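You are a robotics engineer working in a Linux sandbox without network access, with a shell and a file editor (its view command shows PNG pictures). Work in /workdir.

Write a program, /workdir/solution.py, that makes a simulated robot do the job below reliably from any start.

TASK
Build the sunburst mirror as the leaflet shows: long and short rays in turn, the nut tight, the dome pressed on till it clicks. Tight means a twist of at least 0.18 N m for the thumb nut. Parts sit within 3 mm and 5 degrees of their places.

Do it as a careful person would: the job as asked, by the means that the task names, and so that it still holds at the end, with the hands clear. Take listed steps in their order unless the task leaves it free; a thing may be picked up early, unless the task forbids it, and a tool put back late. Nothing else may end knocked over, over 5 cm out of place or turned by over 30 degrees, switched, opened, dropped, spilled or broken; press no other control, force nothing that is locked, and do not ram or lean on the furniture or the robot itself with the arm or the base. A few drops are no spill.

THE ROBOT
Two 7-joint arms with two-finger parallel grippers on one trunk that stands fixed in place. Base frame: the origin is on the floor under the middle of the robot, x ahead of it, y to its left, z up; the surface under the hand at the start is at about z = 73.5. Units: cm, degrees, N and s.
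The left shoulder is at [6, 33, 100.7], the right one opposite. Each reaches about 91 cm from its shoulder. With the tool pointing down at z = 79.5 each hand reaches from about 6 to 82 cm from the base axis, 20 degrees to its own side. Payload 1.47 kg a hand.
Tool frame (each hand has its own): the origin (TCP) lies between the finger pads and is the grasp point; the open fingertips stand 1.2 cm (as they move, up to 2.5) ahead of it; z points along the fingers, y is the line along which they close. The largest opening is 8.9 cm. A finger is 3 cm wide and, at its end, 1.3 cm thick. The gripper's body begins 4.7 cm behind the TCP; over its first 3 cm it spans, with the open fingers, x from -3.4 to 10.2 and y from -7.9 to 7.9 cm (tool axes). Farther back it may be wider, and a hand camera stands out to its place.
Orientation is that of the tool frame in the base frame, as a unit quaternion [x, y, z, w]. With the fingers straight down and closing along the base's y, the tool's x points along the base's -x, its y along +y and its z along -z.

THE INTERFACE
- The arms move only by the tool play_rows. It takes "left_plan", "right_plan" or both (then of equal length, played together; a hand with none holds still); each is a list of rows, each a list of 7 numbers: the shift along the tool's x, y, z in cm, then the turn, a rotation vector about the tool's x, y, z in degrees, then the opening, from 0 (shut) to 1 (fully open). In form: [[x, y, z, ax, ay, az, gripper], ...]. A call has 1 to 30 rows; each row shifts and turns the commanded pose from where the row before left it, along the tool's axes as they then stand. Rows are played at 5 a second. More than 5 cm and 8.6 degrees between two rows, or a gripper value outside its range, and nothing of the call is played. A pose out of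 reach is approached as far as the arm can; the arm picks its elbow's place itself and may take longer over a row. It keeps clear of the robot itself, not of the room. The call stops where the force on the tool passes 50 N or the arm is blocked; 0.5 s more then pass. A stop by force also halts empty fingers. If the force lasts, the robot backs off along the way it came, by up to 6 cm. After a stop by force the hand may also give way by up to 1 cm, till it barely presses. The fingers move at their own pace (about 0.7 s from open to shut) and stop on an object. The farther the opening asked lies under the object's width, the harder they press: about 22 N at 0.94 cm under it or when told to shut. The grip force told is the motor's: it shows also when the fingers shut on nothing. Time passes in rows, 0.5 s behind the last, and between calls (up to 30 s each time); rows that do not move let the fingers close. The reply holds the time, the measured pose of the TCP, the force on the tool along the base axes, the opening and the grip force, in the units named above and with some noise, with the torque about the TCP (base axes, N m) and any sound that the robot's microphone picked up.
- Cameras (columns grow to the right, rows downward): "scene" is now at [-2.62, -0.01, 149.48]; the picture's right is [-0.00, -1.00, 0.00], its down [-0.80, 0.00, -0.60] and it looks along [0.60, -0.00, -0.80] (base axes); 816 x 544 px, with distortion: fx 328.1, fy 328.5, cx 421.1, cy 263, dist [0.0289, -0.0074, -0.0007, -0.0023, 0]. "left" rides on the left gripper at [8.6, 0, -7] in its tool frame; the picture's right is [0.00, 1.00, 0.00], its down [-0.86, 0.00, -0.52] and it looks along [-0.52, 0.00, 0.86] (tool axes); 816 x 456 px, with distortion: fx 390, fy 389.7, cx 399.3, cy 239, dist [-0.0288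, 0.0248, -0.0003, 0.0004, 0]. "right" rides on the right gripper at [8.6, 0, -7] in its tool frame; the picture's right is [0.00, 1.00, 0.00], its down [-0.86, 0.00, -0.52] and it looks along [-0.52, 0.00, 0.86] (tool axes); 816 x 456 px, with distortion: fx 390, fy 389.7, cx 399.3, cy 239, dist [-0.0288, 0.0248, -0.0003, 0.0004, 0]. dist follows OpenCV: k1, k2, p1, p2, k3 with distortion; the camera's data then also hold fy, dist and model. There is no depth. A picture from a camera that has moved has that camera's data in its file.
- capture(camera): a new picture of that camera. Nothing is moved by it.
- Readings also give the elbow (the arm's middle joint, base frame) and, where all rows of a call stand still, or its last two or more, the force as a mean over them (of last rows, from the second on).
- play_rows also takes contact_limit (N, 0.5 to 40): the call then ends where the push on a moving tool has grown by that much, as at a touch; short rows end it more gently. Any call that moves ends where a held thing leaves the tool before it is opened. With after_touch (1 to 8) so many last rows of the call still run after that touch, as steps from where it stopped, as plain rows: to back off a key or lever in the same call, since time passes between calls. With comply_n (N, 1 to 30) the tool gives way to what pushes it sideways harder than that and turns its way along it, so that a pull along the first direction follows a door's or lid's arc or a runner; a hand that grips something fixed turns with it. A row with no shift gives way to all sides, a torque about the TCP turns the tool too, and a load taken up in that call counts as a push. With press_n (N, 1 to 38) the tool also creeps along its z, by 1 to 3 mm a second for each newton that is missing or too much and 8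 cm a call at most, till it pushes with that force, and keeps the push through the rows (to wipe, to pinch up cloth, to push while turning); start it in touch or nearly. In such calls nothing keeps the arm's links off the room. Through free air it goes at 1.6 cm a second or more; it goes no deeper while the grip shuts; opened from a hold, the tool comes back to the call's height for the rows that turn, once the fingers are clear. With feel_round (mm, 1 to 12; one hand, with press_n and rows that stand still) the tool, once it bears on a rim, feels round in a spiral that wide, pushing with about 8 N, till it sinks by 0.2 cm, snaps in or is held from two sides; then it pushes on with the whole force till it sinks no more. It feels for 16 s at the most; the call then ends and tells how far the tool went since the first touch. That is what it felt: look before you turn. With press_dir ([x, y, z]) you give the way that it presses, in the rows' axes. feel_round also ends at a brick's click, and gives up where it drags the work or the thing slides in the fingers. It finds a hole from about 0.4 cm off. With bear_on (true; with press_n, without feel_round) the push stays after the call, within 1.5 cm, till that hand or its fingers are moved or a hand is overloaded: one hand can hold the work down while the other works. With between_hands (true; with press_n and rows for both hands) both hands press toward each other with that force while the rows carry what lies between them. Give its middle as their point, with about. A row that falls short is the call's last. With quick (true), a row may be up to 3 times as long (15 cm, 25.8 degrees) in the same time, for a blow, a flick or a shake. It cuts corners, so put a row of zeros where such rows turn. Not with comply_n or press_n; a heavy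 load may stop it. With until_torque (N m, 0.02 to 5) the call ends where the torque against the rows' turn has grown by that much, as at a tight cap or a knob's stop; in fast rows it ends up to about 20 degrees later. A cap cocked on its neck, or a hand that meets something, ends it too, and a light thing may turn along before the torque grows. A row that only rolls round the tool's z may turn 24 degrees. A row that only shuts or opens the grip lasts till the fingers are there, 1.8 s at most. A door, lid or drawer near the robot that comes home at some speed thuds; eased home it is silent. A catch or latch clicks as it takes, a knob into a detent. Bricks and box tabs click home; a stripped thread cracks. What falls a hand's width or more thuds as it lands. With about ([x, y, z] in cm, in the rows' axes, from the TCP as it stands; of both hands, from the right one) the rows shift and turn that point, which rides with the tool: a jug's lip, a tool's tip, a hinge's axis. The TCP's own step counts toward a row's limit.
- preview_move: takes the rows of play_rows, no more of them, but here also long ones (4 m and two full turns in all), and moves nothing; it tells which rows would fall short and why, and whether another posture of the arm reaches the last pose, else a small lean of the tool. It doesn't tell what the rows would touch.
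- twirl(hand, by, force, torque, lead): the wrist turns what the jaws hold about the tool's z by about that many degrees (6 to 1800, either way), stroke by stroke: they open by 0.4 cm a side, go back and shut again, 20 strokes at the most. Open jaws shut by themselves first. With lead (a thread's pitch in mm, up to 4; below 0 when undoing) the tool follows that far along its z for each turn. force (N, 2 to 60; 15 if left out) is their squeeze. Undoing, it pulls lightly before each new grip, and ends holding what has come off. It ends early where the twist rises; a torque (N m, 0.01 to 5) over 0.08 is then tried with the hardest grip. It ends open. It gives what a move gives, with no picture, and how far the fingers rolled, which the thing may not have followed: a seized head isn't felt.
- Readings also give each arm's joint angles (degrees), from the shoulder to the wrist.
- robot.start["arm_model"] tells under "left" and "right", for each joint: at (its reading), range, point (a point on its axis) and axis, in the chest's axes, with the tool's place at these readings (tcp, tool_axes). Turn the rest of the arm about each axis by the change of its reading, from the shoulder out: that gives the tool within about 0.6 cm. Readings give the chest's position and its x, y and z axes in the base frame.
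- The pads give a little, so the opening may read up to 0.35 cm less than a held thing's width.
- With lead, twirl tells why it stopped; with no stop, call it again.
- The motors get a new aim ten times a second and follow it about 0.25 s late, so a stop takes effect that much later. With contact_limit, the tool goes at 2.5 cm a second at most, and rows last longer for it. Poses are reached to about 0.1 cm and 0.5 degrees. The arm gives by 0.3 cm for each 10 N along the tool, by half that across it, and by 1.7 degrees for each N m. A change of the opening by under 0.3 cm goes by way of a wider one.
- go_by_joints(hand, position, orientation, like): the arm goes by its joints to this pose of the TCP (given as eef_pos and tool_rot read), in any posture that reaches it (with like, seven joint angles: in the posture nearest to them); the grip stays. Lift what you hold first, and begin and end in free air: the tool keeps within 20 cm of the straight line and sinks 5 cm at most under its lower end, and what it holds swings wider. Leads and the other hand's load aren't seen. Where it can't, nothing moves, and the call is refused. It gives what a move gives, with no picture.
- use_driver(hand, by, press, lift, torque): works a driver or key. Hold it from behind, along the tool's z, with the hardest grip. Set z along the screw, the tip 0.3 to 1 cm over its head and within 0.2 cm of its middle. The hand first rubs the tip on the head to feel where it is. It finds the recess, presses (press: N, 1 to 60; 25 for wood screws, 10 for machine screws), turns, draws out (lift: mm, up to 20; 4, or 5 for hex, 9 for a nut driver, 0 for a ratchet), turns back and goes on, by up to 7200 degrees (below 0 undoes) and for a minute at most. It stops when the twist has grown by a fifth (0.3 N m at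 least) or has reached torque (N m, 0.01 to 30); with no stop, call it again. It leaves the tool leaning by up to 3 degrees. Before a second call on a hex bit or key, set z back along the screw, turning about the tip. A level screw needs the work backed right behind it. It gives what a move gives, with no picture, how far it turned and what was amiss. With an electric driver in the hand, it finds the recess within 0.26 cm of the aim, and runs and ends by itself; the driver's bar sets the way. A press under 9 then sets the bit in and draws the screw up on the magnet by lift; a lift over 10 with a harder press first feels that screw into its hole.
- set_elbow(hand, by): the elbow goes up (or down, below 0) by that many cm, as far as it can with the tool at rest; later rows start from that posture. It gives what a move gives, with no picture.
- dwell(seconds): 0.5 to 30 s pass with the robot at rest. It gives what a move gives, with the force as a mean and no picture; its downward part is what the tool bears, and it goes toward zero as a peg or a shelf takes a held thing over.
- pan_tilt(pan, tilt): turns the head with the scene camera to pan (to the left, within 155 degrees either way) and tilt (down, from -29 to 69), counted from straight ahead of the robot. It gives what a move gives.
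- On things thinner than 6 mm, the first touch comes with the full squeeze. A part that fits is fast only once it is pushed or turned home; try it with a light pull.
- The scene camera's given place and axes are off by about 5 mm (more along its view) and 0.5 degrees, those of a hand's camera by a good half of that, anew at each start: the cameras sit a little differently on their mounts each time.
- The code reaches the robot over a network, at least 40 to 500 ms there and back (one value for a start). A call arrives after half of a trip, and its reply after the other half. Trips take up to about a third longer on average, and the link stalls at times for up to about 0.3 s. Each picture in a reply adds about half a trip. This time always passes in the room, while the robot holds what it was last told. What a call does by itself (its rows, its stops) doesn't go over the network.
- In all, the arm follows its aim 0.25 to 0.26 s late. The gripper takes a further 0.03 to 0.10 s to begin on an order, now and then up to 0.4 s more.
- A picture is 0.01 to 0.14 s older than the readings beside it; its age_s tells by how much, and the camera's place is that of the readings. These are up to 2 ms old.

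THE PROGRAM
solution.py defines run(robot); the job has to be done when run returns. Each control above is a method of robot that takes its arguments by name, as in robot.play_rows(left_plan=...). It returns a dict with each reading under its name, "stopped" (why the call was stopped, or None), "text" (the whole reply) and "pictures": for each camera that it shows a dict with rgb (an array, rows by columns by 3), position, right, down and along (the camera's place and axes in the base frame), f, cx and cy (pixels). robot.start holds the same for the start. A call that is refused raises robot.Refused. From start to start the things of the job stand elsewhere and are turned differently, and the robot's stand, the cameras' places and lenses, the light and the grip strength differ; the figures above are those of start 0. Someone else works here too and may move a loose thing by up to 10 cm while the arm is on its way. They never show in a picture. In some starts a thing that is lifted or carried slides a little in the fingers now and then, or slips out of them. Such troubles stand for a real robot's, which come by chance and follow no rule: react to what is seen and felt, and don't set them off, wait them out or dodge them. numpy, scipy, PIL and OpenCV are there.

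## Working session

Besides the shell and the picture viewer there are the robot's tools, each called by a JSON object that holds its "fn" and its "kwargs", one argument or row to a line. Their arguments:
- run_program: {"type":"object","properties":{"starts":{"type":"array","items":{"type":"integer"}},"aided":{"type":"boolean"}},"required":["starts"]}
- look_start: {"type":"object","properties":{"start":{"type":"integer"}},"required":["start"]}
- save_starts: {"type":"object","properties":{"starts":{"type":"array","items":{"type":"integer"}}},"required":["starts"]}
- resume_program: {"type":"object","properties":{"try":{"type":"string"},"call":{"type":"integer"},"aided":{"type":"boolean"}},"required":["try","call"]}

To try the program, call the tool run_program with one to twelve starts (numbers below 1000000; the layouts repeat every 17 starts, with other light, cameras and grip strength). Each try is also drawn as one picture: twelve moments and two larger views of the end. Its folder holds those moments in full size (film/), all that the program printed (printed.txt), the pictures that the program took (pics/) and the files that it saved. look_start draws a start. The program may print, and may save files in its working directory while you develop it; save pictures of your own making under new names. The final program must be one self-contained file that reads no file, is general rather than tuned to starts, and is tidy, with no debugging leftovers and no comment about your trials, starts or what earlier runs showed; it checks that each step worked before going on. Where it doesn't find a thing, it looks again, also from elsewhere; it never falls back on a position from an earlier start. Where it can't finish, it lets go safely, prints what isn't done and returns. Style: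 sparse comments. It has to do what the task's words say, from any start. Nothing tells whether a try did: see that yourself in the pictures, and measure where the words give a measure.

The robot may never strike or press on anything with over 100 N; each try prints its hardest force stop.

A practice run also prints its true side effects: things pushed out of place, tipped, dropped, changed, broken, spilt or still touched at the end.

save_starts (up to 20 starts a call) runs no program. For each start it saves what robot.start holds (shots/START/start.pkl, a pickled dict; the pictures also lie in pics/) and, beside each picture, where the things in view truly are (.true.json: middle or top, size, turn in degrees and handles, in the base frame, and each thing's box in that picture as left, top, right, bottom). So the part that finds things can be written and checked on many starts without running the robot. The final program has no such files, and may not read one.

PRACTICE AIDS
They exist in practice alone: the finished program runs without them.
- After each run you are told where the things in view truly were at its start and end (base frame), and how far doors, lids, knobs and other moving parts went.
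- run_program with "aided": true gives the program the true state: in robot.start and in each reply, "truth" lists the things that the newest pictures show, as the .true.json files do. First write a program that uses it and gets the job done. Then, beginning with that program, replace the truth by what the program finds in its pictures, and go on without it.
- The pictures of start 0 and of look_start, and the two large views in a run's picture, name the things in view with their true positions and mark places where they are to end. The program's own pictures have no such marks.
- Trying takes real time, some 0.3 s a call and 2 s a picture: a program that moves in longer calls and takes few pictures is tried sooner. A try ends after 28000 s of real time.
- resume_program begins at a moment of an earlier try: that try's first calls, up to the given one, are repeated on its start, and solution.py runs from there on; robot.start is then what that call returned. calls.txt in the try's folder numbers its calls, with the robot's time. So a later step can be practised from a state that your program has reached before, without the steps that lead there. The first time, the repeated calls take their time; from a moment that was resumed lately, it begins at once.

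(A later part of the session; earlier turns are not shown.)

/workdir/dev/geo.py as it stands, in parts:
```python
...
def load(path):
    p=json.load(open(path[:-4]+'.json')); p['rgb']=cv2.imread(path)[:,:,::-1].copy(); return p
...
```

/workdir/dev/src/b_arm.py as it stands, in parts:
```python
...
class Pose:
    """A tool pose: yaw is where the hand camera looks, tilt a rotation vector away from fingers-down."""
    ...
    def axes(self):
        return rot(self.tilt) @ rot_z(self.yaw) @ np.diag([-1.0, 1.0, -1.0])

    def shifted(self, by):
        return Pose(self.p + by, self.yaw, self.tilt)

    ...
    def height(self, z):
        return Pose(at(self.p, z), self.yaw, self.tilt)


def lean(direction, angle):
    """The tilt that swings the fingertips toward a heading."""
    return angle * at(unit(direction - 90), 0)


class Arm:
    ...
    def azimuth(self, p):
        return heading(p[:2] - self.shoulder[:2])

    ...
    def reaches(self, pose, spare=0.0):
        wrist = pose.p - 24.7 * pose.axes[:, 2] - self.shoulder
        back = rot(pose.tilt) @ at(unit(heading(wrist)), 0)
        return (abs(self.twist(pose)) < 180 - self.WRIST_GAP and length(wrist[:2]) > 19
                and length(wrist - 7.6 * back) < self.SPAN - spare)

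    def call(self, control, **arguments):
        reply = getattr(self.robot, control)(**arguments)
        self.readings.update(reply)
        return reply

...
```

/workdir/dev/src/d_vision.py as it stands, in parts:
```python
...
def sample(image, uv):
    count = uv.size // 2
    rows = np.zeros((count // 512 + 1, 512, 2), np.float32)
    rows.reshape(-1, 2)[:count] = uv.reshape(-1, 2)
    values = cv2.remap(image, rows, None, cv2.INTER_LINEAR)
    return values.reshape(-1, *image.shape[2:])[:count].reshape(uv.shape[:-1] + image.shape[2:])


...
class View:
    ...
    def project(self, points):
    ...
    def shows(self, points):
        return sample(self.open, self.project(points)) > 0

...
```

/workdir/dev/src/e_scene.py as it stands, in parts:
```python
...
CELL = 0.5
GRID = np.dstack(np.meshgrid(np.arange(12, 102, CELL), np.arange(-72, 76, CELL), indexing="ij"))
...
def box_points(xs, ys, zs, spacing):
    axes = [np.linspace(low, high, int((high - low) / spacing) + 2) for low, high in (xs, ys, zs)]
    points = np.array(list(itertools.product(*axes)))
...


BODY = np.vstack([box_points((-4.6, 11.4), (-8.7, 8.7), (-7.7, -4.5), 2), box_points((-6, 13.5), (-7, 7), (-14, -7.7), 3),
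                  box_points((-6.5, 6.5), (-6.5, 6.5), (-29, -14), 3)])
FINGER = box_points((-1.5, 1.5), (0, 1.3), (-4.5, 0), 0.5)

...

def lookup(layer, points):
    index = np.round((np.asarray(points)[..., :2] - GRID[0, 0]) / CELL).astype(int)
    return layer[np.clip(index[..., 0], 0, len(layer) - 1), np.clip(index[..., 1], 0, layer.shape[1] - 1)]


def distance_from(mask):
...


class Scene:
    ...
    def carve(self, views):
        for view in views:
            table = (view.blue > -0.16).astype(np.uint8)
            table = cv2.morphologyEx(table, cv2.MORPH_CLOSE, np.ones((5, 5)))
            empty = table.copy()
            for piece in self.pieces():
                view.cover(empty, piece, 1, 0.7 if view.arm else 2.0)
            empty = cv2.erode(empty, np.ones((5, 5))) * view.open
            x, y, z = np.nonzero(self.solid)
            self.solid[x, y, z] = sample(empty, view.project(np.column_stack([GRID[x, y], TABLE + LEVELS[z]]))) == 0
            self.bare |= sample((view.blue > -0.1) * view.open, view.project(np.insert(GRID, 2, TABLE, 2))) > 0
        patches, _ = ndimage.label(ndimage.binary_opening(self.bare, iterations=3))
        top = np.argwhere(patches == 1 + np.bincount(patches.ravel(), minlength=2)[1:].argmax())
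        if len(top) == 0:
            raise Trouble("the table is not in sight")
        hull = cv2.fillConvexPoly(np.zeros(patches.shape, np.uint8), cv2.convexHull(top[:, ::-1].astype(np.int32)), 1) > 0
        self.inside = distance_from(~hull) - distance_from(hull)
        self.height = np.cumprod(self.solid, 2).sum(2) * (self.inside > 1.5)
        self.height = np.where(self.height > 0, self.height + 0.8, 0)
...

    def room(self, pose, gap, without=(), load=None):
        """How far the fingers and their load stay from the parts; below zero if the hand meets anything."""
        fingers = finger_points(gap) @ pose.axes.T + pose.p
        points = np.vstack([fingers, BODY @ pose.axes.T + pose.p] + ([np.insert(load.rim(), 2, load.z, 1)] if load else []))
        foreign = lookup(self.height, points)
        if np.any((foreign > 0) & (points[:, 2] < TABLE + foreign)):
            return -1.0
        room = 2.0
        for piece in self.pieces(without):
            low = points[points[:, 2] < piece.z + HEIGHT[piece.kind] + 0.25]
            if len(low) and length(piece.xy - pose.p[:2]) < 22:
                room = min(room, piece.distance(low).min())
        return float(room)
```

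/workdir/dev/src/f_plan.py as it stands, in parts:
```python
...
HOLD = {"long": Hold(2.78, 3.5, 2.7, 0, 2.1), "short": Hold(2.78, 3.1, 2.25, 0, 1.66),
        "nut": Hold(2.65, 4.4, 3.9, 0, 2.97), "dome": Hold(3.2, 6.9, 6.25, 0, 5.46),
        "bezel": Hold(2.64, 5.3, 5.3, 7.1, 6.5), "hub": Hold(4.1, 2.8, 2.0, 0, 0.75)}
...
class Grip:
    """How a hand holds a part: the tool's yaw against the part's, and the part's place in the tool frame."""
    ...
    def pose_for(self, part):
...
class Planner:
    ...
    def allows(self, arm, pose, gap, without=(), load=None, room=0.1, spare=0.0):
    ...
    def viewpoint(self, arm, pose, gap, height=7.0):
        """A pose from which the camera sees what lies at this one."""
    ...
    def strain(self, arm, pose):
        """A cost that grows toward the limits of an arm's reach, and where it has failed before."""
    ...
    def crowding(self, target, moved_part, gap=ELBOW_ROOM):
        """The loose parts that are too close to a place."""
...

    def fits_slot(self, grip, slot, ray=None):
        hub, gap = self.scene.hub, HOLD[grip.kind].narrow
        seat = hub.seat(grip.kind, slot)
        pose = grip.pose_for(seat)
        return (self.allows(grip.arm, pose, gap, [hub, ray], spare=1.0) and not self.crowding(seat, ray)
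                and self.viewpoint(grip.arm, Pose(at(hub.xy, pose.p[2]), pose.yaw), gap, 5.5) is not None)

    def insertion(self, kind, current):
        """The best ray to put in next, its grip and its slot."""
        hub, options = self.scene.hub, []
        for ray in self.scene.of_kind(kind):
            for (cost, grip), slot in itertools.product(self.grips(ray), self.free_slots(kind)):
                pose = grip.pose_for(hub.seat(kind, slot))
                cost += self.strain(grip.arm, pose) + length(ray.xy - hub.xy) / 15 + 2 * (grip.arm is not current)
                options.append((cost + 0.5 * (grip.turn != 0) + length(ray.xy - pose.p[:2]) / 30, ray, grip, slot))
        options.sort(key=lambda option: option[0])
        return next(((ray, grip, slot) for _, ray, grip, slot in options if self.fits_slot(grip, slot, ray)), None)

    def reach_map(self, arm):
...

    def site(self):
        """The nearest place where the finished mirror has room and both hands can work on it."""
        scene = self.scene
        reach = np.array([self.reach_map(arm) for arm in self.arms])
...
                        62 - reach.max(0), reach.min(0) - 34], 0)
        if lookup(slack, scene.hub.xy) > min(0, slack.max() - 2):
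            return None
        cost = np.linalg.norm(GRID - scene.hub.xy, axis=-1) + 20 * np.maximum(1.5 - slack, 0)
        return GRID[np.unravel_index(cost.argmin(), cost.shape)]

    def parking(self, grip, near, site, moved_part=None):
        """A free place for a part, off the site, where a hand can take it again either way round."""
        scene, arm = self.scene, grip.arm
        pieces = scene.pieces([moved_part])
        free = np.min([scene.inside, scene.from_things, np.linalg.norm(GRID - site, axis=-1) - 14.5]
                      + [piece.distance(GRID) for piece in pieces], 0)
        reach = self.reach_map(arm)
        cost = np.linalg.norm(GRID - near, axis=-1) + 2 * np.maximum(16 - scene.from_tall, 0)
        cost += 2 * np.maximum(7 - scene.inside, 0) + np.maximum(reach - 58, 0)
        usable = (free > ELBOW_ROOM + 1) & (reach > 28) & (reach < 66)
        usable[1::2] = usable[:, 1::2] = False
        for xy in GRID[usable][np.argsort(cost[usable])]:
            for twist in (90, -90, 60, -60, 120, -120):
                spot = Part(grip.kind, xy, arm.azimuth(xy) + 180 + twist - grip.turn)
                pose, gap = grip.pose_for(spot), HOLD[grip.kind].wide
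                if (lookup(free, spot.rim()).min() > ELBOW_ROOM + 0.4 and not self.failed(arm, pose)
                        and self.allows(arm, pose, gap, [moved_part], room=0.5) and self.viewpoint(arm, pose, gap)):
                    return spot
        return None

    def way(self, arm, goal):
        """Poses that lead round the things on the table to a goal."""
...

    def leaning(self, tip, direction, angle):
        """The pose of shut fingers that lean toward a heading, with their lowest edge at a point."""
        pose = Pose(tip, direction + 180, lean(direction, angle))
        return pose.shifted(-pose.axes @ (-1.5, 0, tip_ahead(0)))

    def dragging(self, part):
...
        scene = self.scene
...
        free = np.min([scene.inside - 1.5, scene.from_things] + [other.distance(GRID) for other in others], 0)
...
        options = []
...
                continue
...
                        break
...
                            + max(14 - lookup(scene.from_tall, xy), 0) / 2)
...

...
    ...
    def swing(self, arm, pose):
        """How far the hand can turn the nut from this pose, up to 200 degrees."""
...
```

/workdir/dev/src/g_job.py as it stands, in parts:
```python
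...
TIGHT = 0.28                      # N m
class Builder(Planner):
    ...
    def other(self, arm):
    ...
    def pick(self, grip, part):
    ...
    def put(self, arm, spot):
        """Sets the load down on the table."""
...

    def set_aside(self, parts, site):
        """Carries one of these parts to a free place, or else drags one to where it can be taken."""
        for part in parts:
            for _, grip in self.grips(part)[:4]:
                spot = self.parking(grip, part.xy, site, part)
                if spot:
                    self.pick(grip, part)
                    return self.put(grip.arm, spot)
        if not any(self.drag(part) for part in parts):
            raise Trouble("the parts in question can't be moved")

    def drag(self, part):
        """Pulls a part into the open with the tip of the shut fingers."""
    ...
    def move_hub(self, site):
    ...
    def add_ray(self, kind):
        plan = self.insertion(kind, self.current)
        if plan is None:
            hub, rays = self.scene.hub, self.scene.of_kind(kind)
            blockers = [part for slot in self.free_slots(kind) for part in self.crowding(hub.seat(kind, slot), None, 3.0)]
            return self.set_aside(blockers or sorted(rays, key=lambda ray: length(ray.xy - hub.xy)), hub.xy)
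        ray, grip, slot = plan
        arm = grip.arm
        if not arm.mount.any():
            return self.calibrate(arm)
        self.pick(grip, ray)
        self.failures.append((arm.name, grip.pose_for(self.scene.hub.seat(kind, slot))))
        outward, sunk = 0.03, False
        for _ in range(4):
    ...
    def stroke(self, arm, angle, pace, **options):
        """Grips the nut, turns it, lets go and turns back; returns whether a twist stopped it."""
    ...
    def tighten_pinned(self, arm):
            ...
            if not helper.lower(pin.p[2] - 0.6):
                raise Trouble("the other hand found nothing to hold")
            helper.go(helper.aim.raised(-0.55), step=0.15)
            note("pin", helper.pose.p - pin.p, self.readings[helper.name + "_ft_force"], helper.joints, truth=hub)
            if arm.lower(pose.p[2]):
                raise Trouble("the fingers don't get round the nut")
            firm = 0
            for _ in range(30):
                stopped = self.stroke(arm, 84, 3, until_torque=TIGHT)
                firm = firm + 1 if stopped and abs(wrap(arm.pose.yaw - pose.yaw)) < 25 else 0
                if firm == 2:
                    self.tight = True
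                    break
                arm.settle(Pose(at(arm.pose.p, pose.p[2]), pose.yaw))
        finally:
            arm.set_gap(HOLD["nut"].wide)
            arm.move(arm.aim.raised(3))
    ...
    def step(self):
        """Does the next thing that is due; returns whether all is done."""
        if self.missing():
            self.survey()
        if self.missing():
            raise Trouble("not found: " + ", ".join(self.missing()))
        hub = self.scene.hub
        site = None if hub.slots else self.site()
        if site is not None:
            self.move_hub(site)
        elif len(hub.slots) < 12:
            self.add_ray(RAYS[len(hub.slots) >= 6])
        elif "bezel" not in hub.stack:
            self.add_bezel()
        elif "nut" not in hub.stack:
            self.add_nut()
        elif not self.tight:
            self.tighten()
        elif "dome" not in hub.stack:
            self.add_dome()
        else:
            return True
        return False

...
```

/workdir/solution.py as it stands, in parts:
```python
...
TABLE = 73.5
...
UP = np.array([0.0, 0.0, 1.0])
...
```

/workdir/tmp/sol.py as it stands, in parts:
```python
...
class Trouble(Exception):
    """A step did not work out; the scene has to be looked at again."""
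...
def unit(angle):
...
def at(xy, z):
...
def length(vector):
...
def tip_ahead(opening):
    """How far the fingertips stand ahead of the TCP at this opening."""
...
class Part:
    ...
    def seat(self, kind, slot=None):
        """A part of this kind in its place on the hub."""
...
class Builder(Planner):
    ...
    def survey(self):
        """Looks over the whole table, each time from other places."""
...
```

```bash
        """The hand, its pose on the part and the shift that bring the part to where it can be taken."""
        scene = self.scene
        others = scene.pieces([part])
        free = np.min([scene.inside - 1.5, distance_from(scene.height > 0)] + [other.distance(GRID) for other in others], 0)
        rim, middle = part.rim(), part.xy + (0.3 if part.kind == "long" else -0.9 if part.kind == "short" else 0) * unit(part.yaw)
        least = min(lookup(free, rim).min() - 0.3, 0.5)
        top = part.z + {"bezel": 0.38, "hub": 1.4}.get(part.kind, HEIGHT[part.kind])
        options = []
        for arm, swerve, angle in itertools.product(self.arms, (0, -20, 20, -45, 45), (25, 40)):
            direction = arm.azimuth(part.xy) + swerve
            spot = middle - 2.2 * unit(direction) * (part.kind == "hub")
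            pose = self.leaning(at(spot, top), direction, angle)
            if not all(self.allows(arm, pose.raised(up), 0, [part]) for up in (0, 6)) or self.failed(arm, pose) > 1:
                continue
            for course in direction + 180 + np.arange(-60, 61, 20):
                for distance in range(1, 17):
                    shift = distance * unit(course)
                    if lookup(free, rim + shift).min() < least or not self.allows(arm, pose.shifted(at(shift, 0)), 0, [part]):
                        break
                    xy = part.xy + shift
                    lack = (max(length(xy - arm.shoulder[:2]) - 66, 0) + max(ELBOW_ROOM + 0.5 - lookup(free, rim + shift).min(), 0)
                            + max(14 - lookup(self.from_tall, xy), 0) / 2)
                    if distance >= 3:
                        options.append((lack + distance / 10 + abs(swerve) / 45 + self.failed(arm, pose), arm, pose, shift))
        return min(options, key=lambda option: option[0])[1:] if options else None

    def pinning(self, arm, helper):
        """Where the helping hand presses on a long ray, and where the other one begins its turn."""
        hub, options = self.scene.hub, []
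        for slot in (slot for slot, kind in hub.slots.items() if kind == "long"):
            direction = hub.yaw + 30 * slot
            pin = self.leaning(at(hub.xy + 11.6 * unit(direction), TABLE + 1.4), direction + 180, 50)
            apart = abs(wrap(direction - arm.azimuth(hub.xy) - 180))
            if apart < 55 or not self.allows(helper, pin, 0, [hub]):
                continue
            for offset in (42, 20, 65):
                pose = Pose(at(hub.xy, TABLE + 4.6), direction + offset)
                if arm.reaches(pose) and self.swing(arm, pose) > 84:
                    cost = abs(helper.twist(pin)) / 60 + max(100 - apart, 0) / 40 + abs(offset - 42) / 40
                    options.append((cost + 3 * self.failed(helper, pin), pin, pose))
        return min(options, key=lambda option: option[0])[1:] if options else None

    def swing(self, arm, pose):
        """How far the hand can turn the nut from this pose, up to 200 degrees."""
        for angle in range(20, 201, 20):
            if not self.allows(arm, Pose(pose.p, pose.yaw - angle), HOLD["nut"].wide, [self.scene.hub]):
                return angle - 20
        return 200
E
python3 - <<'E'
s=open('/workdir/dev/src/g_job.py').read()
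old=s[s.index("    def swing("):s.index("    def tighten(self)")]
open('/workdir/dev/src/g_job.py','w').write(s.replace(old,''))
s=open('/workdir/dev/src/f_plan.py').read()
s=s.replace("lookup(self.from_tall, xy)","lookup(scene.from_tall, xy)").replace("distance_from(scene.height > 6)","scene.from_tall").replace("distance_from(scene.height > 0)","scene.from_things")
open('/workdir/dev/src/f_plan.py','w').write(s)
s=open('/workdir/dev/src/e_scene.py').read()
s=s.replace("self.inside = self.height = None","self.inside = self.height = self.from_things = self.from_tall = None")
s=s.replace("self.height + 0.8, 0)\n","self.height + 0.8, 0)\n        self.from_things, self.from_tall = distance_from(self.height > 0), distance_from(self.height > 7)\n")
open('/workdir/dev/src/e_scene.py','w').write(s)
E
cat > note.py <<'E'


_LOG = {"robot": None, "truth": []}
_KIND = {'long gold ray': 'long', 'short silver ray': 'short', 'slotted mirror hub': 'hub', 'round mirror bezel': 'bezel', 'thumb nut': 'nut', 'mirror dome': 'dome'}


def note(*items, truth=None):
    def text(v):
        if isinstance(v, Part):
            return f"<{v.kind} {v.xy[0]:.2f} {v.xy[1]:.2f} {wrap(v.yaw):.1f} z{v.z - TABLE:.2f} s{v.score:.2f}>"
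        if isinstance(v, np.ndarray):
            return str(np.round(v, 2).tolist())
        return f"{v:.2f}" if isinstance(v, float) else str(v)[:170]
    line = f"{_LOG.get('calls', 0):4d} " + " ".join(text(v) for v in items)
    if truth is not None:
        near = [t for t in _LOG["truth"] if _KIND.get(t["name"]) == truth.kind]
        if near:
            def place(t):
                back = (PROFILE[truth.kind][0, 0] + PROFILE[truth.kind][-1, 0]) / 2 if truth.kind in RAYS else 0
                return np.array(t["centre"][:2]) - back * unit(t["yaw"])
            t = min(near, key=lambda t: length(place(t) - truth.xy))
            line += f" | true {np.round(place(t) - truth.xy, 2).tolist()} z {t['centre'][2]} yaw {t['yaw']}"
    with open("log.txt", "a") as f:
        f.write(line + "\n")


class _Spy:
    def __init__(self, robot):
        self._robot = robot
        _LOG["calls"] = 0

    def __getattr__(self, name):
        thing = getattr(self._robot, name)
        if name in ("start", "Refused"):
            return thing

        def call(**arguments):
            reply = thing(**arguments)
            _LOG["calls"] += 1
            if reply.get("truth"):
                _LOG["truth"] = reply["truth"]
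            if reply.get("heard"):
                note("HEARD", reply["heard"])
            return reply
        return call


_run = run


def run(robot):
    import traceback
    try:
        _run(_Spy(robot))
    except Exception:
        with open("log.txt", "a") as f:
            f.write(traceback.format_exc())
        raise
E
cat > build.sh <<'E'
cd /workdir && cat dev/src/*.py dev/note.py > solution.py && python3 -m py_compile solution.py
E
cat > t_plan.py <<'E'
from t_scene import *
import sol
sol.note=lambda *a,**k:None
class FakeRobot:
    def __init__(s,n): s.start=pickle.load(open(f'../shots/{n}/start.pkl','rb'))
def dry(n):
    b=Builder(FakeRobot(n)); sc=b.scene=pickle.load(open(f'../tmp/scene{n}.pkl','rb')); sc.from_things,sc.from_tall=distance_from(sc.height>0),distance_from(sc.height>7)
    log=[]; 
    for a in b.arms: a.aim=a.park; a.mount=np.ones(6); a.twist_now=lambda a=a:a.twist(a.aim)
    def way(arm,goal):
        w=b.way(arm,goal); arm.aim=goal
        if arm.grip and w[0].p[2]>TABLE+11: log.append(f'(high {w[0].p[2]-TABLE:.0f})')
    def pick(grip,part):
        arm=grip.arm; b.current=arm; b.other(arm).aim=b.other(arm).park; arm.gap=4; b.readings[arm.name+'_opening']=4
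        way(arm,b.viewpoint(arm,grip.pose_for(part),4)); sc.forget(part); arm.grip=grip; arm.aim=grip.pose_for(part).raised(3.6)
    def put(arm,spot):
        way(arm,b.viewpoint(arm,arm.grip.pose_for(spot),4,5)); arm.grip=None; log.append(f'put-{spot.kind}')
        sc.set_hub(spot) if spot.kind=='hub' else sc.parts.append(spot)
    def drag(part):
        p=b.dragging(part)
        if p: log.append(f'DRAG-{part.kind}{np.round(part.xy)}{np.round(p[2])}'); part.xy=part.xy+p[2]
        return bool(p)
    def add_ray(kind):
        plan=b.insertion(kind,b.current)
        if plan is None: return Builder.add_ray(b,kind)
        ray,grip,slot=plan; pick(grip,ray); pose=grip.pose_for(sc.hub.seat(kind,slot))
        way(grip.arm,b.viewpoint(grip.arm,Pose(at(sc.hub.xy,pose.p[2]),pose.yaw),2.7,5.5)); way(grip.arm,pose.raised(CARRY))
        grip.arm.grip=None; sc.hub.slots[slot]=kind; log.append(grip.arm.name[0].upper() if grip.turn==0 else grip.arm.name[0])
    def stud(kind):
        def f():
            arm=b.take_for_stud(kind)
            if arm:
                way(arm,b.viewpoint(arm,Pose(at(sc.hub.xy,TABLE+2.7),b.stud_yaw(arm,kind)),4,6.5)); arm.grip=None; sc.hub.stack.append(kind); log.append(kind+arm.name[0])
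        return f
    def tighten():
        p=b.pinning(b.current,b.other(b.current)); b.tight=True; log.append(f'pin {b.other(b.current).twist(p[0]):.0f}' if p else 'NOPIN')
    b.pick,b.put,b.drag,b.add_ray,b.add_bezel,b.add_nut,b.add_dome,b.tighten=pick,put,drag,add_ray,stud('bezel'),stud('nut'),stud('dome'),tighten
    if n==1: sc.parts.append(Part('long',np.array([66.02,1.78]),-170)); sc.height[(abs(GRID[...,0]-66)<8)&(abs(GRID[...,1]-2)<8)]=0; sc.from_things=distance_from(sc.height>0)
    t0=time.time(); h0=sc.hub.xy
    try:
        for i in range(40):
            if b.step(): break
    except Trouble as e: log.append('TROUBLE '+str(e))
    print(n,f'{time.time()-t0:.0f}s',h0,sc.hub.xy,' '.join(log),flush=True)
    im=mapimg(sc); cv2.imwrite(f'../tmp/end{n}.png',im)
for n in map(int,sys.argv[1:]): dry(n)
E
(python3 t_plan.py 0 1 2 3 4 5 6 7 8 & sleep 1; python3 t_plan.py 9 10 11 12 13 14 15 16; wait) 2>&1 | sort -n | tail -40
```

```text
0 4s [54.98  1.83] [51.  6.] put-short put-long put-hub L l L l put-short L put-nut L L L l L r put-short R bezell nutr pin 14 domel
1 4s [55.4   4.65] [54.   3.5] put-long put-hub L L L l L DRAG-long[82. 16.][-12.   8.] l L R R r r r bezell nutr pin -12 domer
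2 3s [50.19  0.8 ] [50.19  0.8 ] R r R l l DRAG-short[ 62. -16.][-5.  5.] put-short l L R R R DRAG-short[68. -4.][-4.  1.] R TROUBLE the parts in question can't be moved
3 7s [66.51 16.01] [54.   3.5] put-long put-hub l L l put-short L put-nut put-short DRAG-long[80. 28.][-8.  1.] l DRAG-long[80. 44.][-10.   2.] put-long l L L R R r r bezell nutr pin -39 domer
4 10s [65.31 10.77] [56.5  0. ] put-short put-short put-hub L L L l put-nut l DRAG-short[71. -0.][-5.  6.] l L R R r R DRAG-short[78. 14.][-7.  5.] l DRAG-bezel[77. 50.][-7. -2.] bezell nutr pin -29 domer
5 3s [55.72  5.19] [45.5  7.5] put-long put-hub L L l R put-short l put-short l l L L l r R bezell nutr NOPIN domer
6 7s [62.35 -2.13] [56.5  0. ] put-hub r l L l l put-short l L r R r DRAG-short[ 70. -19.][-8.  1.] DRAG-short[ 62. -18.][-2.  2.] r DRAG-short[ 69. -44.][-6.  3.] r bezell nutr pin -25 domer
7 7s [44.13 19.8 ] [41.5 16. ] put-hub L L put-short l put-short l put-dome DRAG-short[57. 20.][-8.  2.] put-short L put-long put-long put-long put-long put-long put-long put-long put-long put-long put-long put-long put-long put-long put-long put-long put-long put-long put-long put-long put-long put-long put-long put-long put-long put-long put-long put-long put-long put-long
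8 5s [43.7   2.67] [43.7   2.67] L l L L put-short put-short l DRAG-long[57. -6.][-5. -0.] r R R r r r DRAG-short[ 57. -38.][-8. -2.] r bezell nutl pin -18 domer
9 10s [59.5 19.4] [52.5  5.5] put-short put-dome put-hub L l L l put-nut DRAG-long[78. 17.][-8.  5.] l DRAG-long[84. 40.][-13.  -1.] put-long put-long put-long put-long put-long put-long put-long put-long put-long put-long put-long put-long put-long put-long put-long put-long put-long put-long put-long put-long put-long put-long put-long put-long put-long put-long put-long put-long put-long
10 15s [54.92  0.93] [51.   1.5] put-hub l L l L R put-short DRAG-long[76. 11.][-8.  2.] l L l R r r DRAG-short[ 59. -23.][-3.  1.] DRAG-short[ 56. -22.][-2.  2.] put-short R bezell DRAG-nut[ 62. -10.][-7. -6.] nutr NOPIN domer
11 3s [42.46  7.79] [42.46  7.79] L l L L l put-short L L L L r R r bezell nutr NOPIN domel
12 4s [50.54  9.69] [50.54  9.69] R R L l put-short L put-short put-short (high 30) L L l L R R DRAG-short[64. -2.][-5. -3.] r bezell DRAG-nut[ 64. -26.][-5.  3.] nutr NOPIN domer
13 1s [58.17  3.63] [53.5  3.5] put-hub L L L put-short L put-short l TROUBLE the parts in question can't be moved
14 11s [36.79  9.78] [38.5 10. ] put-short put-hub L l L l L put-short put-nut put-long l L l L R put-short r DRAG-short[ 59. -28.][-2.  2.] DRAG-short[ 57. -26.][-2.  2.] r bezell nutr NOPIN domer
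15 7s [55.81  1.7 ] [55.81  1.7 ] L l L l put-short l put-short put-long put-long put-long put-long put-long put-long put-long put-long put-long put-long put-long put-long put-long put-long put-long put-long put-long put-long put-long put-long put-long put-long put-long put-long put-long put-long put-long put-long put-long put-long put-long put-long put-long
16 5s [52.07  9.37] [50.   8.5] put-long put-hub L l L l put-short l DRAG-long[70.  5.][-4.  3.] put-long l L R r r put-nut R TROUBLE the parts in question can't be moved
```

```bash
cd /workdir/dev && python3 - <<'E'
from t_scene import *
st=pickle.load(open('../shots/0/start.pkl','rb')); print(st['arm_model']['left']['range'])
for s in (0,2,7,10,12,16):
    sc=pickle.load(open(f'../tmp/scene{s}.pkl','rb')); V=survey(s)
    lab,_=ndimage.label(sc.height>0); m=lab==np.bincount(lab[(abs(GRID[...,1])<30)&(lab>0)]).argmax()
    ys=np.nonzero(m.any(0))[0]; xs=m[:,ys].argmax(0); P=GRID[xs,ys]; k=len(P)//4; a,b=np.polyfit(P[k:-2*k,1],P[k:-2*k,0],1)
    y0=P[len(P)//3,1]; o=np.array([a*y0+b,y0,TABLE]); u=np.array([a,1,0])/np.hypot(a,1); n=np.array([1,-a,0])/np.hypot(a,1)
    best=[]
    for ang in np.arange(8,35,1.):
      for d in np.arange(-1,1.6,.5):
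        A,B=np.meshgrid(np.arange(-10,18,.3),np.arange(2,24,.3)); Q=o+d*n+A[...,None]*u+B[...,None]*(np.cos(np.radians(ang))*UP+np.sin(np.radians(ang))*n)
        I=[(sample(v.log[...,1],v.project(Q)),v.shows(Q)) for v in V[:1]+V[5:]]; I=[(cv2.GaussianBlur(i,(0,0),1)-cv2.GaussianBlur(i,(0,0),4),cv2.erode(w.astype(np.uint8),np.ones((13,13)))>0) for i,w in I]; c=[]
        for (i,w),(j,z) in itertools.combinations(I,2):
            if (w&z).sum()>600: c.append(np.corrcoef(i[w&z],j[w&z])[0,1])
        best.append((round(float(np.mean(c)),2),float(ang),float(d)))
    print(s,round(np.degrees(np.arctan(a))),sorted(best)[-3:])
E
python3 -c "
import cv2,numpy as np
a=cv2.imread('../runs/018_start10/pics/000_scene.png'); print(a.shape)
import glob; f=sorted(glob.glob('../runs/013_start0/film/*')); print(f[:3],f[-3:])"
```

```text
[[-175.0, 175.0], [-116.0, 118.0], [-175.0, 175.0], [-3.0, 181.0], [-175.0, 175.0], [-95.0, 178.0], [-175.0, 175.0]]
0 -7 [(0.2, 33.0, -1.0), (0.21, 31.0, 0.0), (0.24, 34.0, -0.5)]
2 4 [(0.5, 33.0, 1.0), (0.51, 32.0, 1.0), (0.51, 34.0, 0.5)]
7 3 [(0.4, 30.0, 0.0), (0.41, 29.0, 0.0), (0.42, 25.0, 0.5)]
10 -7 [(0.56, 27.0, 0.0), (0.56, 28.0, 0.0), (0.56, 30.0, -0.5)]
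12 1 [(0.86, 30.0, -0.5), (0.86, 31.0, -0.5), (0.87, 29.0, 0.0)]
16 -52 [(0.13, 23.0, -1.0), (0.13, 24.0, -1.0), (0.14, 8.0, -1.0)]
(544, 816, 3)
['../runs/013_start0/film/00_141s.png', '../runs/013_start0/film/01_153s.png', '../runs/013_start0/film/02_166s.png'] ['../runs/013_start0/film/09_230s.png', '../runs/013_start0/film/10_244s.png', '../runs/013_start0/film/11_247s.png']
```

View /workdir/runs/013_start0/film.png

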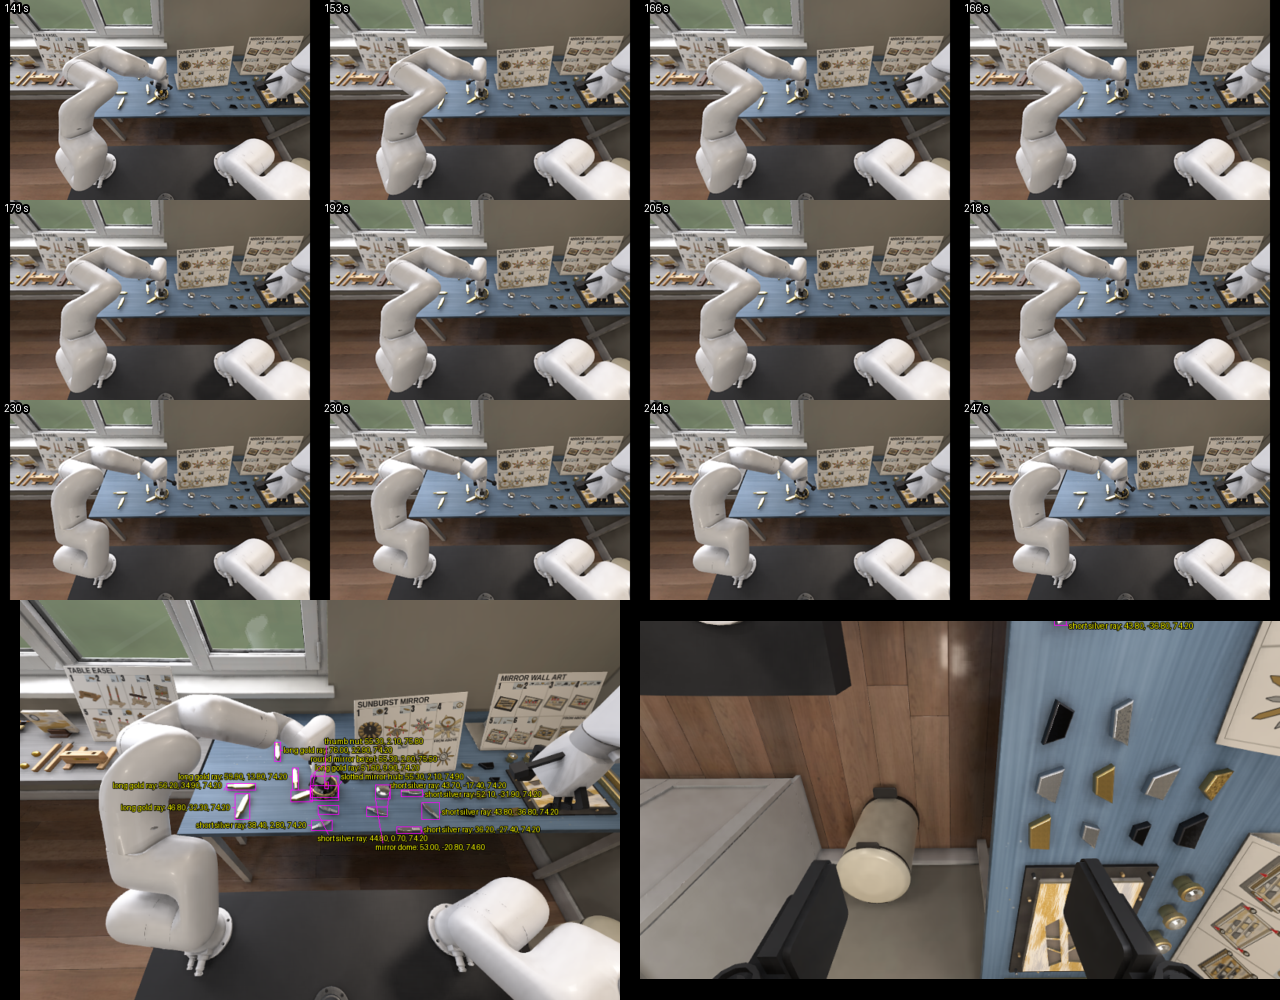

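```bash
cd /workdir/dev && python3 - <<'E'
s=open('src/e_scene.py').read()
old=s[s.index("BODY = np.vstack"):s.index("FINGER = ")]
s=s.replace(old,'''BOXES = np.array([((-3.6, 10.4), (-7.9, 7.9), (-7.7, -4.6)), ((-4.8, 12.3), (-6.5, 6.5), (-14, -7.7)),
                  ((-5.5, 5.5), (-5.5, 5.5), (-29, -14))])
BODY = np.vstack([box_points(*box, 2.5) for box in BOXES])
''')
old=s[s.index("        self.height = np.cumprod"):s.index("    def room(")]
s=s.replace(old,'''        self.measure_heights()

    def measure_heights(self):
        self.height = np.cumprod(self.solid, 2).sum(2) * (self.inside > 1.5)
        self.height = np.where(self.height > 0, self.height + 0.8, 0)
        things, _ = ndimage.label(self.height > 0)
        for thing in np.unique(things[self.height > 20]):
            # A tall thing with a long straight foot toward the robot is a leaflet, and leans back from it.
            cells = things == thing
            depths = [GRID[cells] @ unit(angle) for angle in range(-35, 36)]
            depth = max((depth - depth.min() for depth in depths), key=lambda depth: np.sum(depth < 1.5))
            if np.sum(depth < 1.5) * CELL ** 2 > 18:
                self.height[cells] = np.minimum(self.height[cells], 2.5 + 2.0 * depth)
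        self.from_things, self.from_tall = distance_from(self.height > 0), distance_from(self.height > 7)

''')
s=s.replace('''def lookup(layer''','''def hands_apart(one, other):
    points = (BODY @ other.axes.T + other.p - one.p) @ one.axes
    outside = np.maximum(np.maximum(BOXES[:, None, :, 0] - points, points - BOXES[:, None, :, 1]), 0)
    return float(np.linalg.norm(outside, axis=-1).min())


def lookup(layer''')
open('src/e_scene.py','w').write(s)

s=open('src/f_plan.py').read()
old=s[s.index("    def leaning("):s.index("    def dragging(")]
s=s.replace(old,'''    def leaning(self, tip, direction, angle, yaw):
        """The pose of shut fingers that lean toward a heading, with their lowest edge at a point."""
        pose = Pose(tip, yaw, lean(direction, angle))
        corners = np.array(list(itertools.product((-1.5, 1.5), (-1.3, 1.3), [tip_ahead(0)]))) @ pose.axes.T
        return pose.shifted(-corners[corners[:, 2] < corners[:, 2].min() + 0.05].mean(0))

''')
s=s.replace("self.leaning(at(spot, top), direction, angle)","self.leaning(at(spot, top), direction, angle, direction + 180)")
old=s[s.index("    def pinning("):s.index("    def swing(")]
s=s.replace(old,'''    def pinning(self, arm, helper):
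        """Where the helping hand presses on a long ray, and where the other one begins its turn."""
        hub, options = self.scene.hub, []
        starts = [Pose(at(hub.xy, TABLE + 4.6), arm.azimuth(hub.xy) + 180 + twist) for twist in range(-45, 136, 30)]
        starts = [start for start in starts if arm.reaches(start) and self.swing(arm, start) >= 80]
        slots = [slot for slot, kind in hub.slots.items() if kind == "long"]
        for slot, angle, turn in itertools.product(slots, (20, 35, 50), (0, 90, 180, 270)):
            inward = hub.yaw + 30 * slot + 180
            pin = self.leaning(at(hub.xy - 11.5 * unit(inward), TABLE + 1.4), inward, angle, inward + turn)
            if not self.allows(helper, pin, 0, [hub], spare=2):
                continue
            for start in starts:
                hands = min(hands_apart(Pose(start.p, start.yaw - turned), pin) for turned in (0, 25, 50, 75))
                arms = np.linalg.norm(arm.forearm(start)[:, None] - helper.forearm(pin), axis=-1).min()
                if hands > 1.5 and arms > 14:
                    cost = self.strain(helper, pin) + self.strain(arm, start) + angle / 30 - min(hands, 4) / 2 - min(arms, 24) / 8
                    options.append((cost + max(32 - length(pin.p[:2] - helper.shoulder[:2]), 0) / 4, pin, start))
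        return min(options, key=lambda option: option[0])[1:] if options else None

''')
old=s[s.index("    def parking("):s.index("    def way(")]
new=old.replace("def parking(self, grip, near, site, moved_part=None):","def parking(self, grip, near, site, moved_part=None, shared=False):")
new=new.replace('''where a hand can take it again either way round."""''','''where the hand (or each hand) can take it again either way round."""''')
new=new.replace('''        usable = (free >''','''        if shared:
            cost += 10 * np.maximum(np.max([self.reach_map(each) for each in self.arms], 0) - 66, 0)
        usable = (free >''')
new=new.replace('''            for twist in (90, -90, 60, -60, 120, -120):
                spot = Part(grip.kind, xy, arm.azimuth(xy) + 180 + twist - grip.turn)''','''            azimuth = np.mean([each.azimuth(xy) for each in (self.arms if shared else [arm])])
            for twist in (90, -90, 75, -75, 105, -105) if shared else (90, -90, 60, -60, 120, -120):
                spot = Part(grip.kind, xy, azimuth + 180 + twist - grip.turn)''')
s=s.replace(old,new)
old=s[s.index("    def fits_slot("):s.index("    def insertion(")]
s=s.replace(old,'''    def fits_slot(self, grip, hub, slot, without):
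        pose, gap = grip.pose_for(hub.seat(grip.kind, slot)), HOLD[grip.kind].narrow
        return (self.allows(grip.arm, pose, gap, without, spare=1.0)
                and self.viewpoint(grip.arm, Pose(at(hub.xy, pose.p[2]), pose.yaw), gap, 5.5) is not None)

''')
s=s.replace('''        return next(((ray, grip, slot) for _, ray, grip, slot in options if self.fits_slot(grip, slot, ray)), None)''','''        return next(((ray, grip, slot) for _, ray, grip, slot in options
                     if self.fits_slot(grip, hub, slot, [hub, ray]) and not self.crowding(hub.seat(kind, slot), ray)), None)''')
old=s[s.index("    def site("):s.index("    def parking(")]
s=s.replace(old,'''    def site(self):
        """The nearest place where the finished mirror has room and both hands can work on it, unless the hub is at one."""
        scene, hub = self.scene, self.scene.hub
        reach = np.array([self.reach_map(arm) for arm in self.arms])
        slack = np.min([scene.inside - 12, scene.from_tall - 18, scene.from_things - 15, 62 - reach.max(0), reach.min(0) - 34], 0)
        grips = [Grip(arm, "long", turn, HOLD["long"].depth * UP) for arm in self.arms for turn in (0, 180)]

        def workable(xy):
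            return all(any(self.fits_slot(grip, replace(hub, xy=xy), slot, scene.parts) for grip in grips) for slot in range(12))

        if lookup(slack, hub.xy) > min(0, slack.max() - 2) and workable(hub.xy):
            return None
        cost = (np.linalg.norm(GRID - hub.xy, axis=-1) + 20 * np.maximum(2 - slack, 0))[::3, ::3].ravel()
        sites = GRID[::3, ::3].reshape(-1, 2)[np.argsort(cost)[:100]]
        site = next((xy for xy in sites if workable(xy)), sites[0])
        return site if length(site - hub.xy) > 1.5 else None

''')
open('src/f_plan.py','w').write(s)

s=open('src/b_arm.py').read()
s=s.replace('''    def call(self, control''','''    def forearm(self, pose):
        """Points between the wrist and where the elbow will be."""
        wrist = pose.p - 24.7 * pose.axes[:, 2]
        return np.linspace(wrist, 0.35 * wrist + 0.65 * self.shoulder + 22 * UP, 8)

    def call(self, control''')
open('src/b_arm.py','w').write(s)

s=open('src/g_job.py').read()
old=s[s.index("    def set_aside("):s.index("    def drag(")]
s=s.replace(old,'''    def set_aside(self, parts, site, shared=False):
        """Carries one of these parts to a free place, or drags one to where it can be taken, or makes room for that."""
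        neighbours = [other for part in parts for other in self.crowding(part, part, 7.0)]
        for group in (parts, neighbours):
            for part in group:
                for _, grip in self.grips(part)[:4]:
                    spot = self.parking(grip, part.xy, site, part, shared and group is parts)
                    if spot:
                        self.pick(grip, part)
                        return self.put(grip.arm, spot)
            if any(self.drag(part) for part in group):
                return None
        raise Trouble("the parts in question can't be moved")

''')
s=s.replace('''            return self.set_aside(blockers or sorted(rays, key=lambda ray: length(ray.xy - hub.xy)), hub.xy)''','''            return self.set_aside(blockers or rays, hub.xy, shared=not blockers)''')
s=s.replace('''        if site is not None:
            self.move_hub(site)
''','''        wedged = [] if hub.slots else [part for part in self.crowding(hub, hub, 16.0) if not self.grips(part)]
        if site is not None:
            self.move_hub(site)
        elif wedged:
            self.set_aside(wedged, hub.xy)
''')
s=s.replace("self.stroke(arm, 84, 3, until_torque=TIGHT)","self.stroke(arm, 75, 3, until_torque=TIGHT)")
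open('src/g_job.py','w').write(s)
s=open('t_plan.py').read()
s=s.replace("sc.from_things,sc.from_tall=distance_from(sc.height>0),distance_from(sc.height>7)","sc.measure_heights()")
s=s.replace("f'pin {b.other(b.current).twist(p[0]):.0f}'","f'pin {b.other(b.current).twist(p[0]):.0f}/{length(p[0].tilt):.0f}'").replace("range(40)","range(32)")
open('t_plan.py','w').write(s)
E
(python3 t_plan.py 0 1 2 3 4 5 6 7 8 & sleep 1; python3 t_plan.py 9 10 11 12 13 14 15 16; wait) 2>&1 | sort -n | tail -40
```

```text
0 8s [54.98  1.83] [51.  6.] put-short put-long put-hub L l L l put-short L put-nut L L L l L R r bezell nutr pin -76/50 domer
1 5s [55.4   4.65] [54.  3.] put-long put-hub L L L l L DRAG-long[82. 16.][-12.   8.] l L R R r r r bezell nutr pin 99/50 domer
2 6s [50.19  0.8 ] [50.19  0.8 ] R r R l l put-short l L R R R R DRAG-short[ 63. -30.][-7.  2.] r bezell nutr pin -24/50 domer
3 8s [66.51 16.01] [55.5  0. ] put-long put-hub L l l put-short L put-nut DRAG-long[80. 44.][-10.   2.] L DRAG-long[80. 28.][-8.  1.] l L l R R r r bezell nutr pin 110/50 domer
4 12s [65.31 10.77] [57.  0.] put-short put-short put-hub DRAG-short[71. -0.][-6. -6.] L L L l put-nut l put-short l R R r R r DRAG-short[78. 14.][-7.  5.] l DRAG-bezel[77. 50.][-7. -2.] bezell nutr pin -45/50 domer
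5 5s [55.72  5.19] [45.   7.5] put-long put-long (high 30) put-hub L l (high 30) l L put-short l put-short l l L L l r R bezell nutr pin -54/50 domer
6 5s [62.35 -2.13] [55.5  0. ] put-hub r l L l l put-short l L r R r r DRAG-short[ 70. -19.][-5.  1.] r bezell nutr pin -40/50 domer
7 6s [44.13 19.8 ] [42. 15.] put-hub L L put-short l put-short L put-short l put-dome put-long r R r R l L r bezell nutr pin 103/50 domer
8 5s [43.7   2.67] [43.7   2.67] L l L L r put-short put-short l L L l r r DRAG-short[ 57. -38.][-6.  1.] r bezell nutl pin 93/50 domer
9 7s [59.5 19.4] [54.  3.] put-short put-dome put-hub L l L l put-short put-nut put-short DRAG-long[78. 17.][-8.  5.] L DRAG-long[84. 40.][-13.  -1.] l L R R R r L bezell nutr pin -77/50 domer
10 6s [54.92  0.93] [52.5  3. ] put-hub l L l L l put-nut DRAG-long[76. 11.][-6.  5.] put-long put-long R r R R r r r bezell nutr pin -30/50 domer
11 4s [42.46  7.79] [42.46  7.79] L l L L l put-short L L L L r R r bezell nutr pin -30/50 domel
12 4s [50.54  9.69] [50.54  9.69] R R L l put-short L put-short put-short L L l L L R r bezell nutr pin 106/50 domer
13 8s [58.17  3.63] [54.  3.] put-hub DRAG-long[69. 12.][-5. -5.] L L l l put-short L put-short put-dome L L l L r put-short r put-short r bezell nutr pin -78/50 domer
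14 6s [36.79  9.78] [39.  10.5] put-short put-hub L l L l L put-short put-nut put-long R R R r R r r bezell nutr pin 38/50 domer
15 4s [55.81  1.7 ] [55.81  1.7 ] L l L l put-short l put-short l l L R r r DRAG-short[ 69. -32.][-7. -3.] r bezell nutr pin -32/50 domer
16 10s [52.07  9.37] [49.5  7.5] put-long put-hub DRAG-short[67. -9.][-9.  3.] DRAG-long[70.  5.][-7.  0.] L l L l put-short L put-short put-nut l L L L R r r bezell nutr pin -59/50 domer
```

```bash
cd /workdir && sh dev/build.sh && wc -l solution.py
```

```text
1507 solution.py
```

{"fn": "run_program", "kwargs": {
  "starts": [11,1],
  "aided": true
}}

```text
start 11: the program ran to its end; ended at 1724 s after 740 calls; force stops 0; side effects: none; picture: runs/019_start11/film.png
truly, at the start (base frame, cm): slotted mirror hub middle [42.5, 7.8, 74.9], turned -108.0 degrees; long gold ray middle [52.9, 44.2, 74.2], turned 95.0 degrees; short silver ray middle [44.6, -27.7, 74.2], turned 73.0 degrees; long gold ray middle [54.9, 20.2, 74.2], turned -24.0 degrees; short silver ray middle [57.9, -16.9, 74.2], turned -27.0 degrees; long gold ray middle [53.6, 2.7, 74.2], turned 77.0 degrees; short silver ray middle [39.5, -20.6, 74.2], turned -177.0 degrees; long gold ray middle [41.3, 27.3, 74.2], turned 68.0 degrees; short silver ray middle [40.9, -7.2, 74.2], turned 151.0 degrees; long gold ray middle [67.4, 26.7, 74.2], turned 45.0 degrees; short silver ray middle [60.2, -37.3, 74.2], turned -56.0 degrees; long gold ray middle [62.7, 46.7, 74.2], turned -102.0 degrees; short silver ray middle [36.8, -29.4, 74.2], turned -48.0 degrees; round mirror bezel middle [40.7, 41.6, 74.2], turned 159.0 degrees; thumb nut middle [64.1, -27.4, 74.1], turned 122.0 degrees; mirror dome middle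 [61.9, 7.6, 74.6], turned -82.0 degrees
truly, at the end (base frame, cm): slotted mirror hub middle [42.4, 7.8, 74.9], turned -108.0 degrees; long gold ray middle [48.1, 1.4, 74.2], turned -48.0 degrees; short silver ray middle [41.0, 14.6, 74.2], turned 101.0 degrees; long gold ray middle [50.8, 9.5, 74.2], turned 11.0 degrees; short silver ray middle [35.8, 10.0, 74.2], turned 162.0 degrees; long gold ray middle [36.8, 14.2, 74.2], turned 131.0 degrees; short silver ray middle [37.3, 3.1, 74.2], turned -138.0 degrees; long gold ray middle [45.2, 15.9, 74.2], turned 71.0 degrees; short silver ray middle [49.1, 5.6, 74.2], turned -19.0 degrees; long gold ray middle [34.1, 6.1, 74.2], turned -169.0 degrees; short silver ray middle [43.9, 1.0, 74.2], turned -78.0 degrees; long gold ray middle [39.8, -0.4, 74.2], turned -109.0 degrees; short silver ray middle [47.6, 12.5, 74.2], turned 42.0 degrees; round mirror bezel middle [40.8, 41.6, 74.2], turned 159.0 degrees; thumb nut middle [64.1, -27.4, 74.1], turned 122.0 degrees; mirror dome middle [61.9, 7.6, 74.6], turned -82.0 degrees
the ray is not in its slot
the ray is not in its slot
the ray is not in its slot
the ray is not in its slot
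the right arm was stopped in row 12 (right hand): the held thing left the tool; the commanded pose is now the measured one
the ray is not in its slot
the fingers missed the bezel
the fingers missed the bezel
the fingers missed the bezel

start 1: the program ran to its end; ended at 1348 s after 626 calls; force stops 0; side effects: none; picture: runs/019_start1/film.png
truly, at the start (base frame, cm): slotted mirror hub middle [55.1, 4.8, 74.9], turned -101.0 degrees; long gold ray middle [66.0, 1.9, 74.2], turned 98.0 degrees; short silver ray middle [58.1, -21.5, 74.2], turned 58.0 degrees; long gold ray middle [49.0, 23.5, 74.2], turned -85.0 degrees; short silver ray middle [48.3, -30.4, 74.2], turned 129.0 degrees; long gold ray middle [56.2, 35.1, 74.2], turned -4.0 degrees; short silver ray middle [62.6, -45.0, 74.2], turned 127.0 degrees; long gold ray middle [81.8, 16.2, 74.2], turned 109.0 degrees; short silver ray middle [72.6, 10.6, 74.2], turned 67.0 degrees; long gold ray middle [62.8, 20.1, 74.2], turned -178.0 degrees; short silver ray middle [56.5, -36.1, 74.2], turned 98.0 degrees; long gold ray middle [70.6, 33.1, 74.2], turned 178.0 degrees; short silver ray middle [67.4, -11.9, 74.2], turned -124.0 degrees; round mirror bezel middle [51.6, 44.5, 74.2], turned -166.0 degrees; thumb nut middle [45.7, -43.3, 74.1], turned -23.0 degrees; mirror dome middle [67.1, -29.1, 74.6], turned 20.0 degrees
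truly, at the end (base frame, cm): slotted mirror hub middle [54.1, 2.9, 74.9], turned -101.0 degrees; long gold ray middle [46.0, 0.2, 74.2], turned -161.0 degrees; short silver ray middle [56.3, -3.7, 74.2], turned -71.0 degrees; long gold ray middle [47.6, 8.5, 74.2], turned 139.0 degrees; short silver ray middle [49.5, -2.3, 74.2], turned -131.0 degrees; long gold ray middle [62.2, 5.7, 74.2], turned 20.0 degrees; short silver ray middle [60.9, 1.5, 74.2], turned -11.0 degrees; long gold ray middle [60.5, -2.7, 74.2], turned -41.0 degrees; short silver ray middle [51.8, 9.5, 74.2], turned 109.0 degrees; long gold ray middle [55.7, 11.3, 74.2], turned 80.0 degrees; short silver ray middle [47.3, 4.3, 74.2], turned 169.0 degrees; long gold ray middle [52.4, -5.5, 74.2], turned -101.0 degrees; short silver ray middle [58.6, 8.1, 74.2], turned 49.0 degrees; round mirror bezel middle [51.8, 44.6, 74.2], turned -166.0 degrees; thumb nut middle [45.7, -43.3, 74.1], turned -23.0 degrees; mirror dome middle [67.1, -29.1, 74.6], turned 20.0 degrees
the fingers missed the short
the fingers missed the bezel
the fingers missed the bezel
the fingers missed the bezel
the fingers missed the bezel
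the fingers missed the bezel
the fingers missed the bezel
the fingers missed the bezel
the fingers missed the bezel
```

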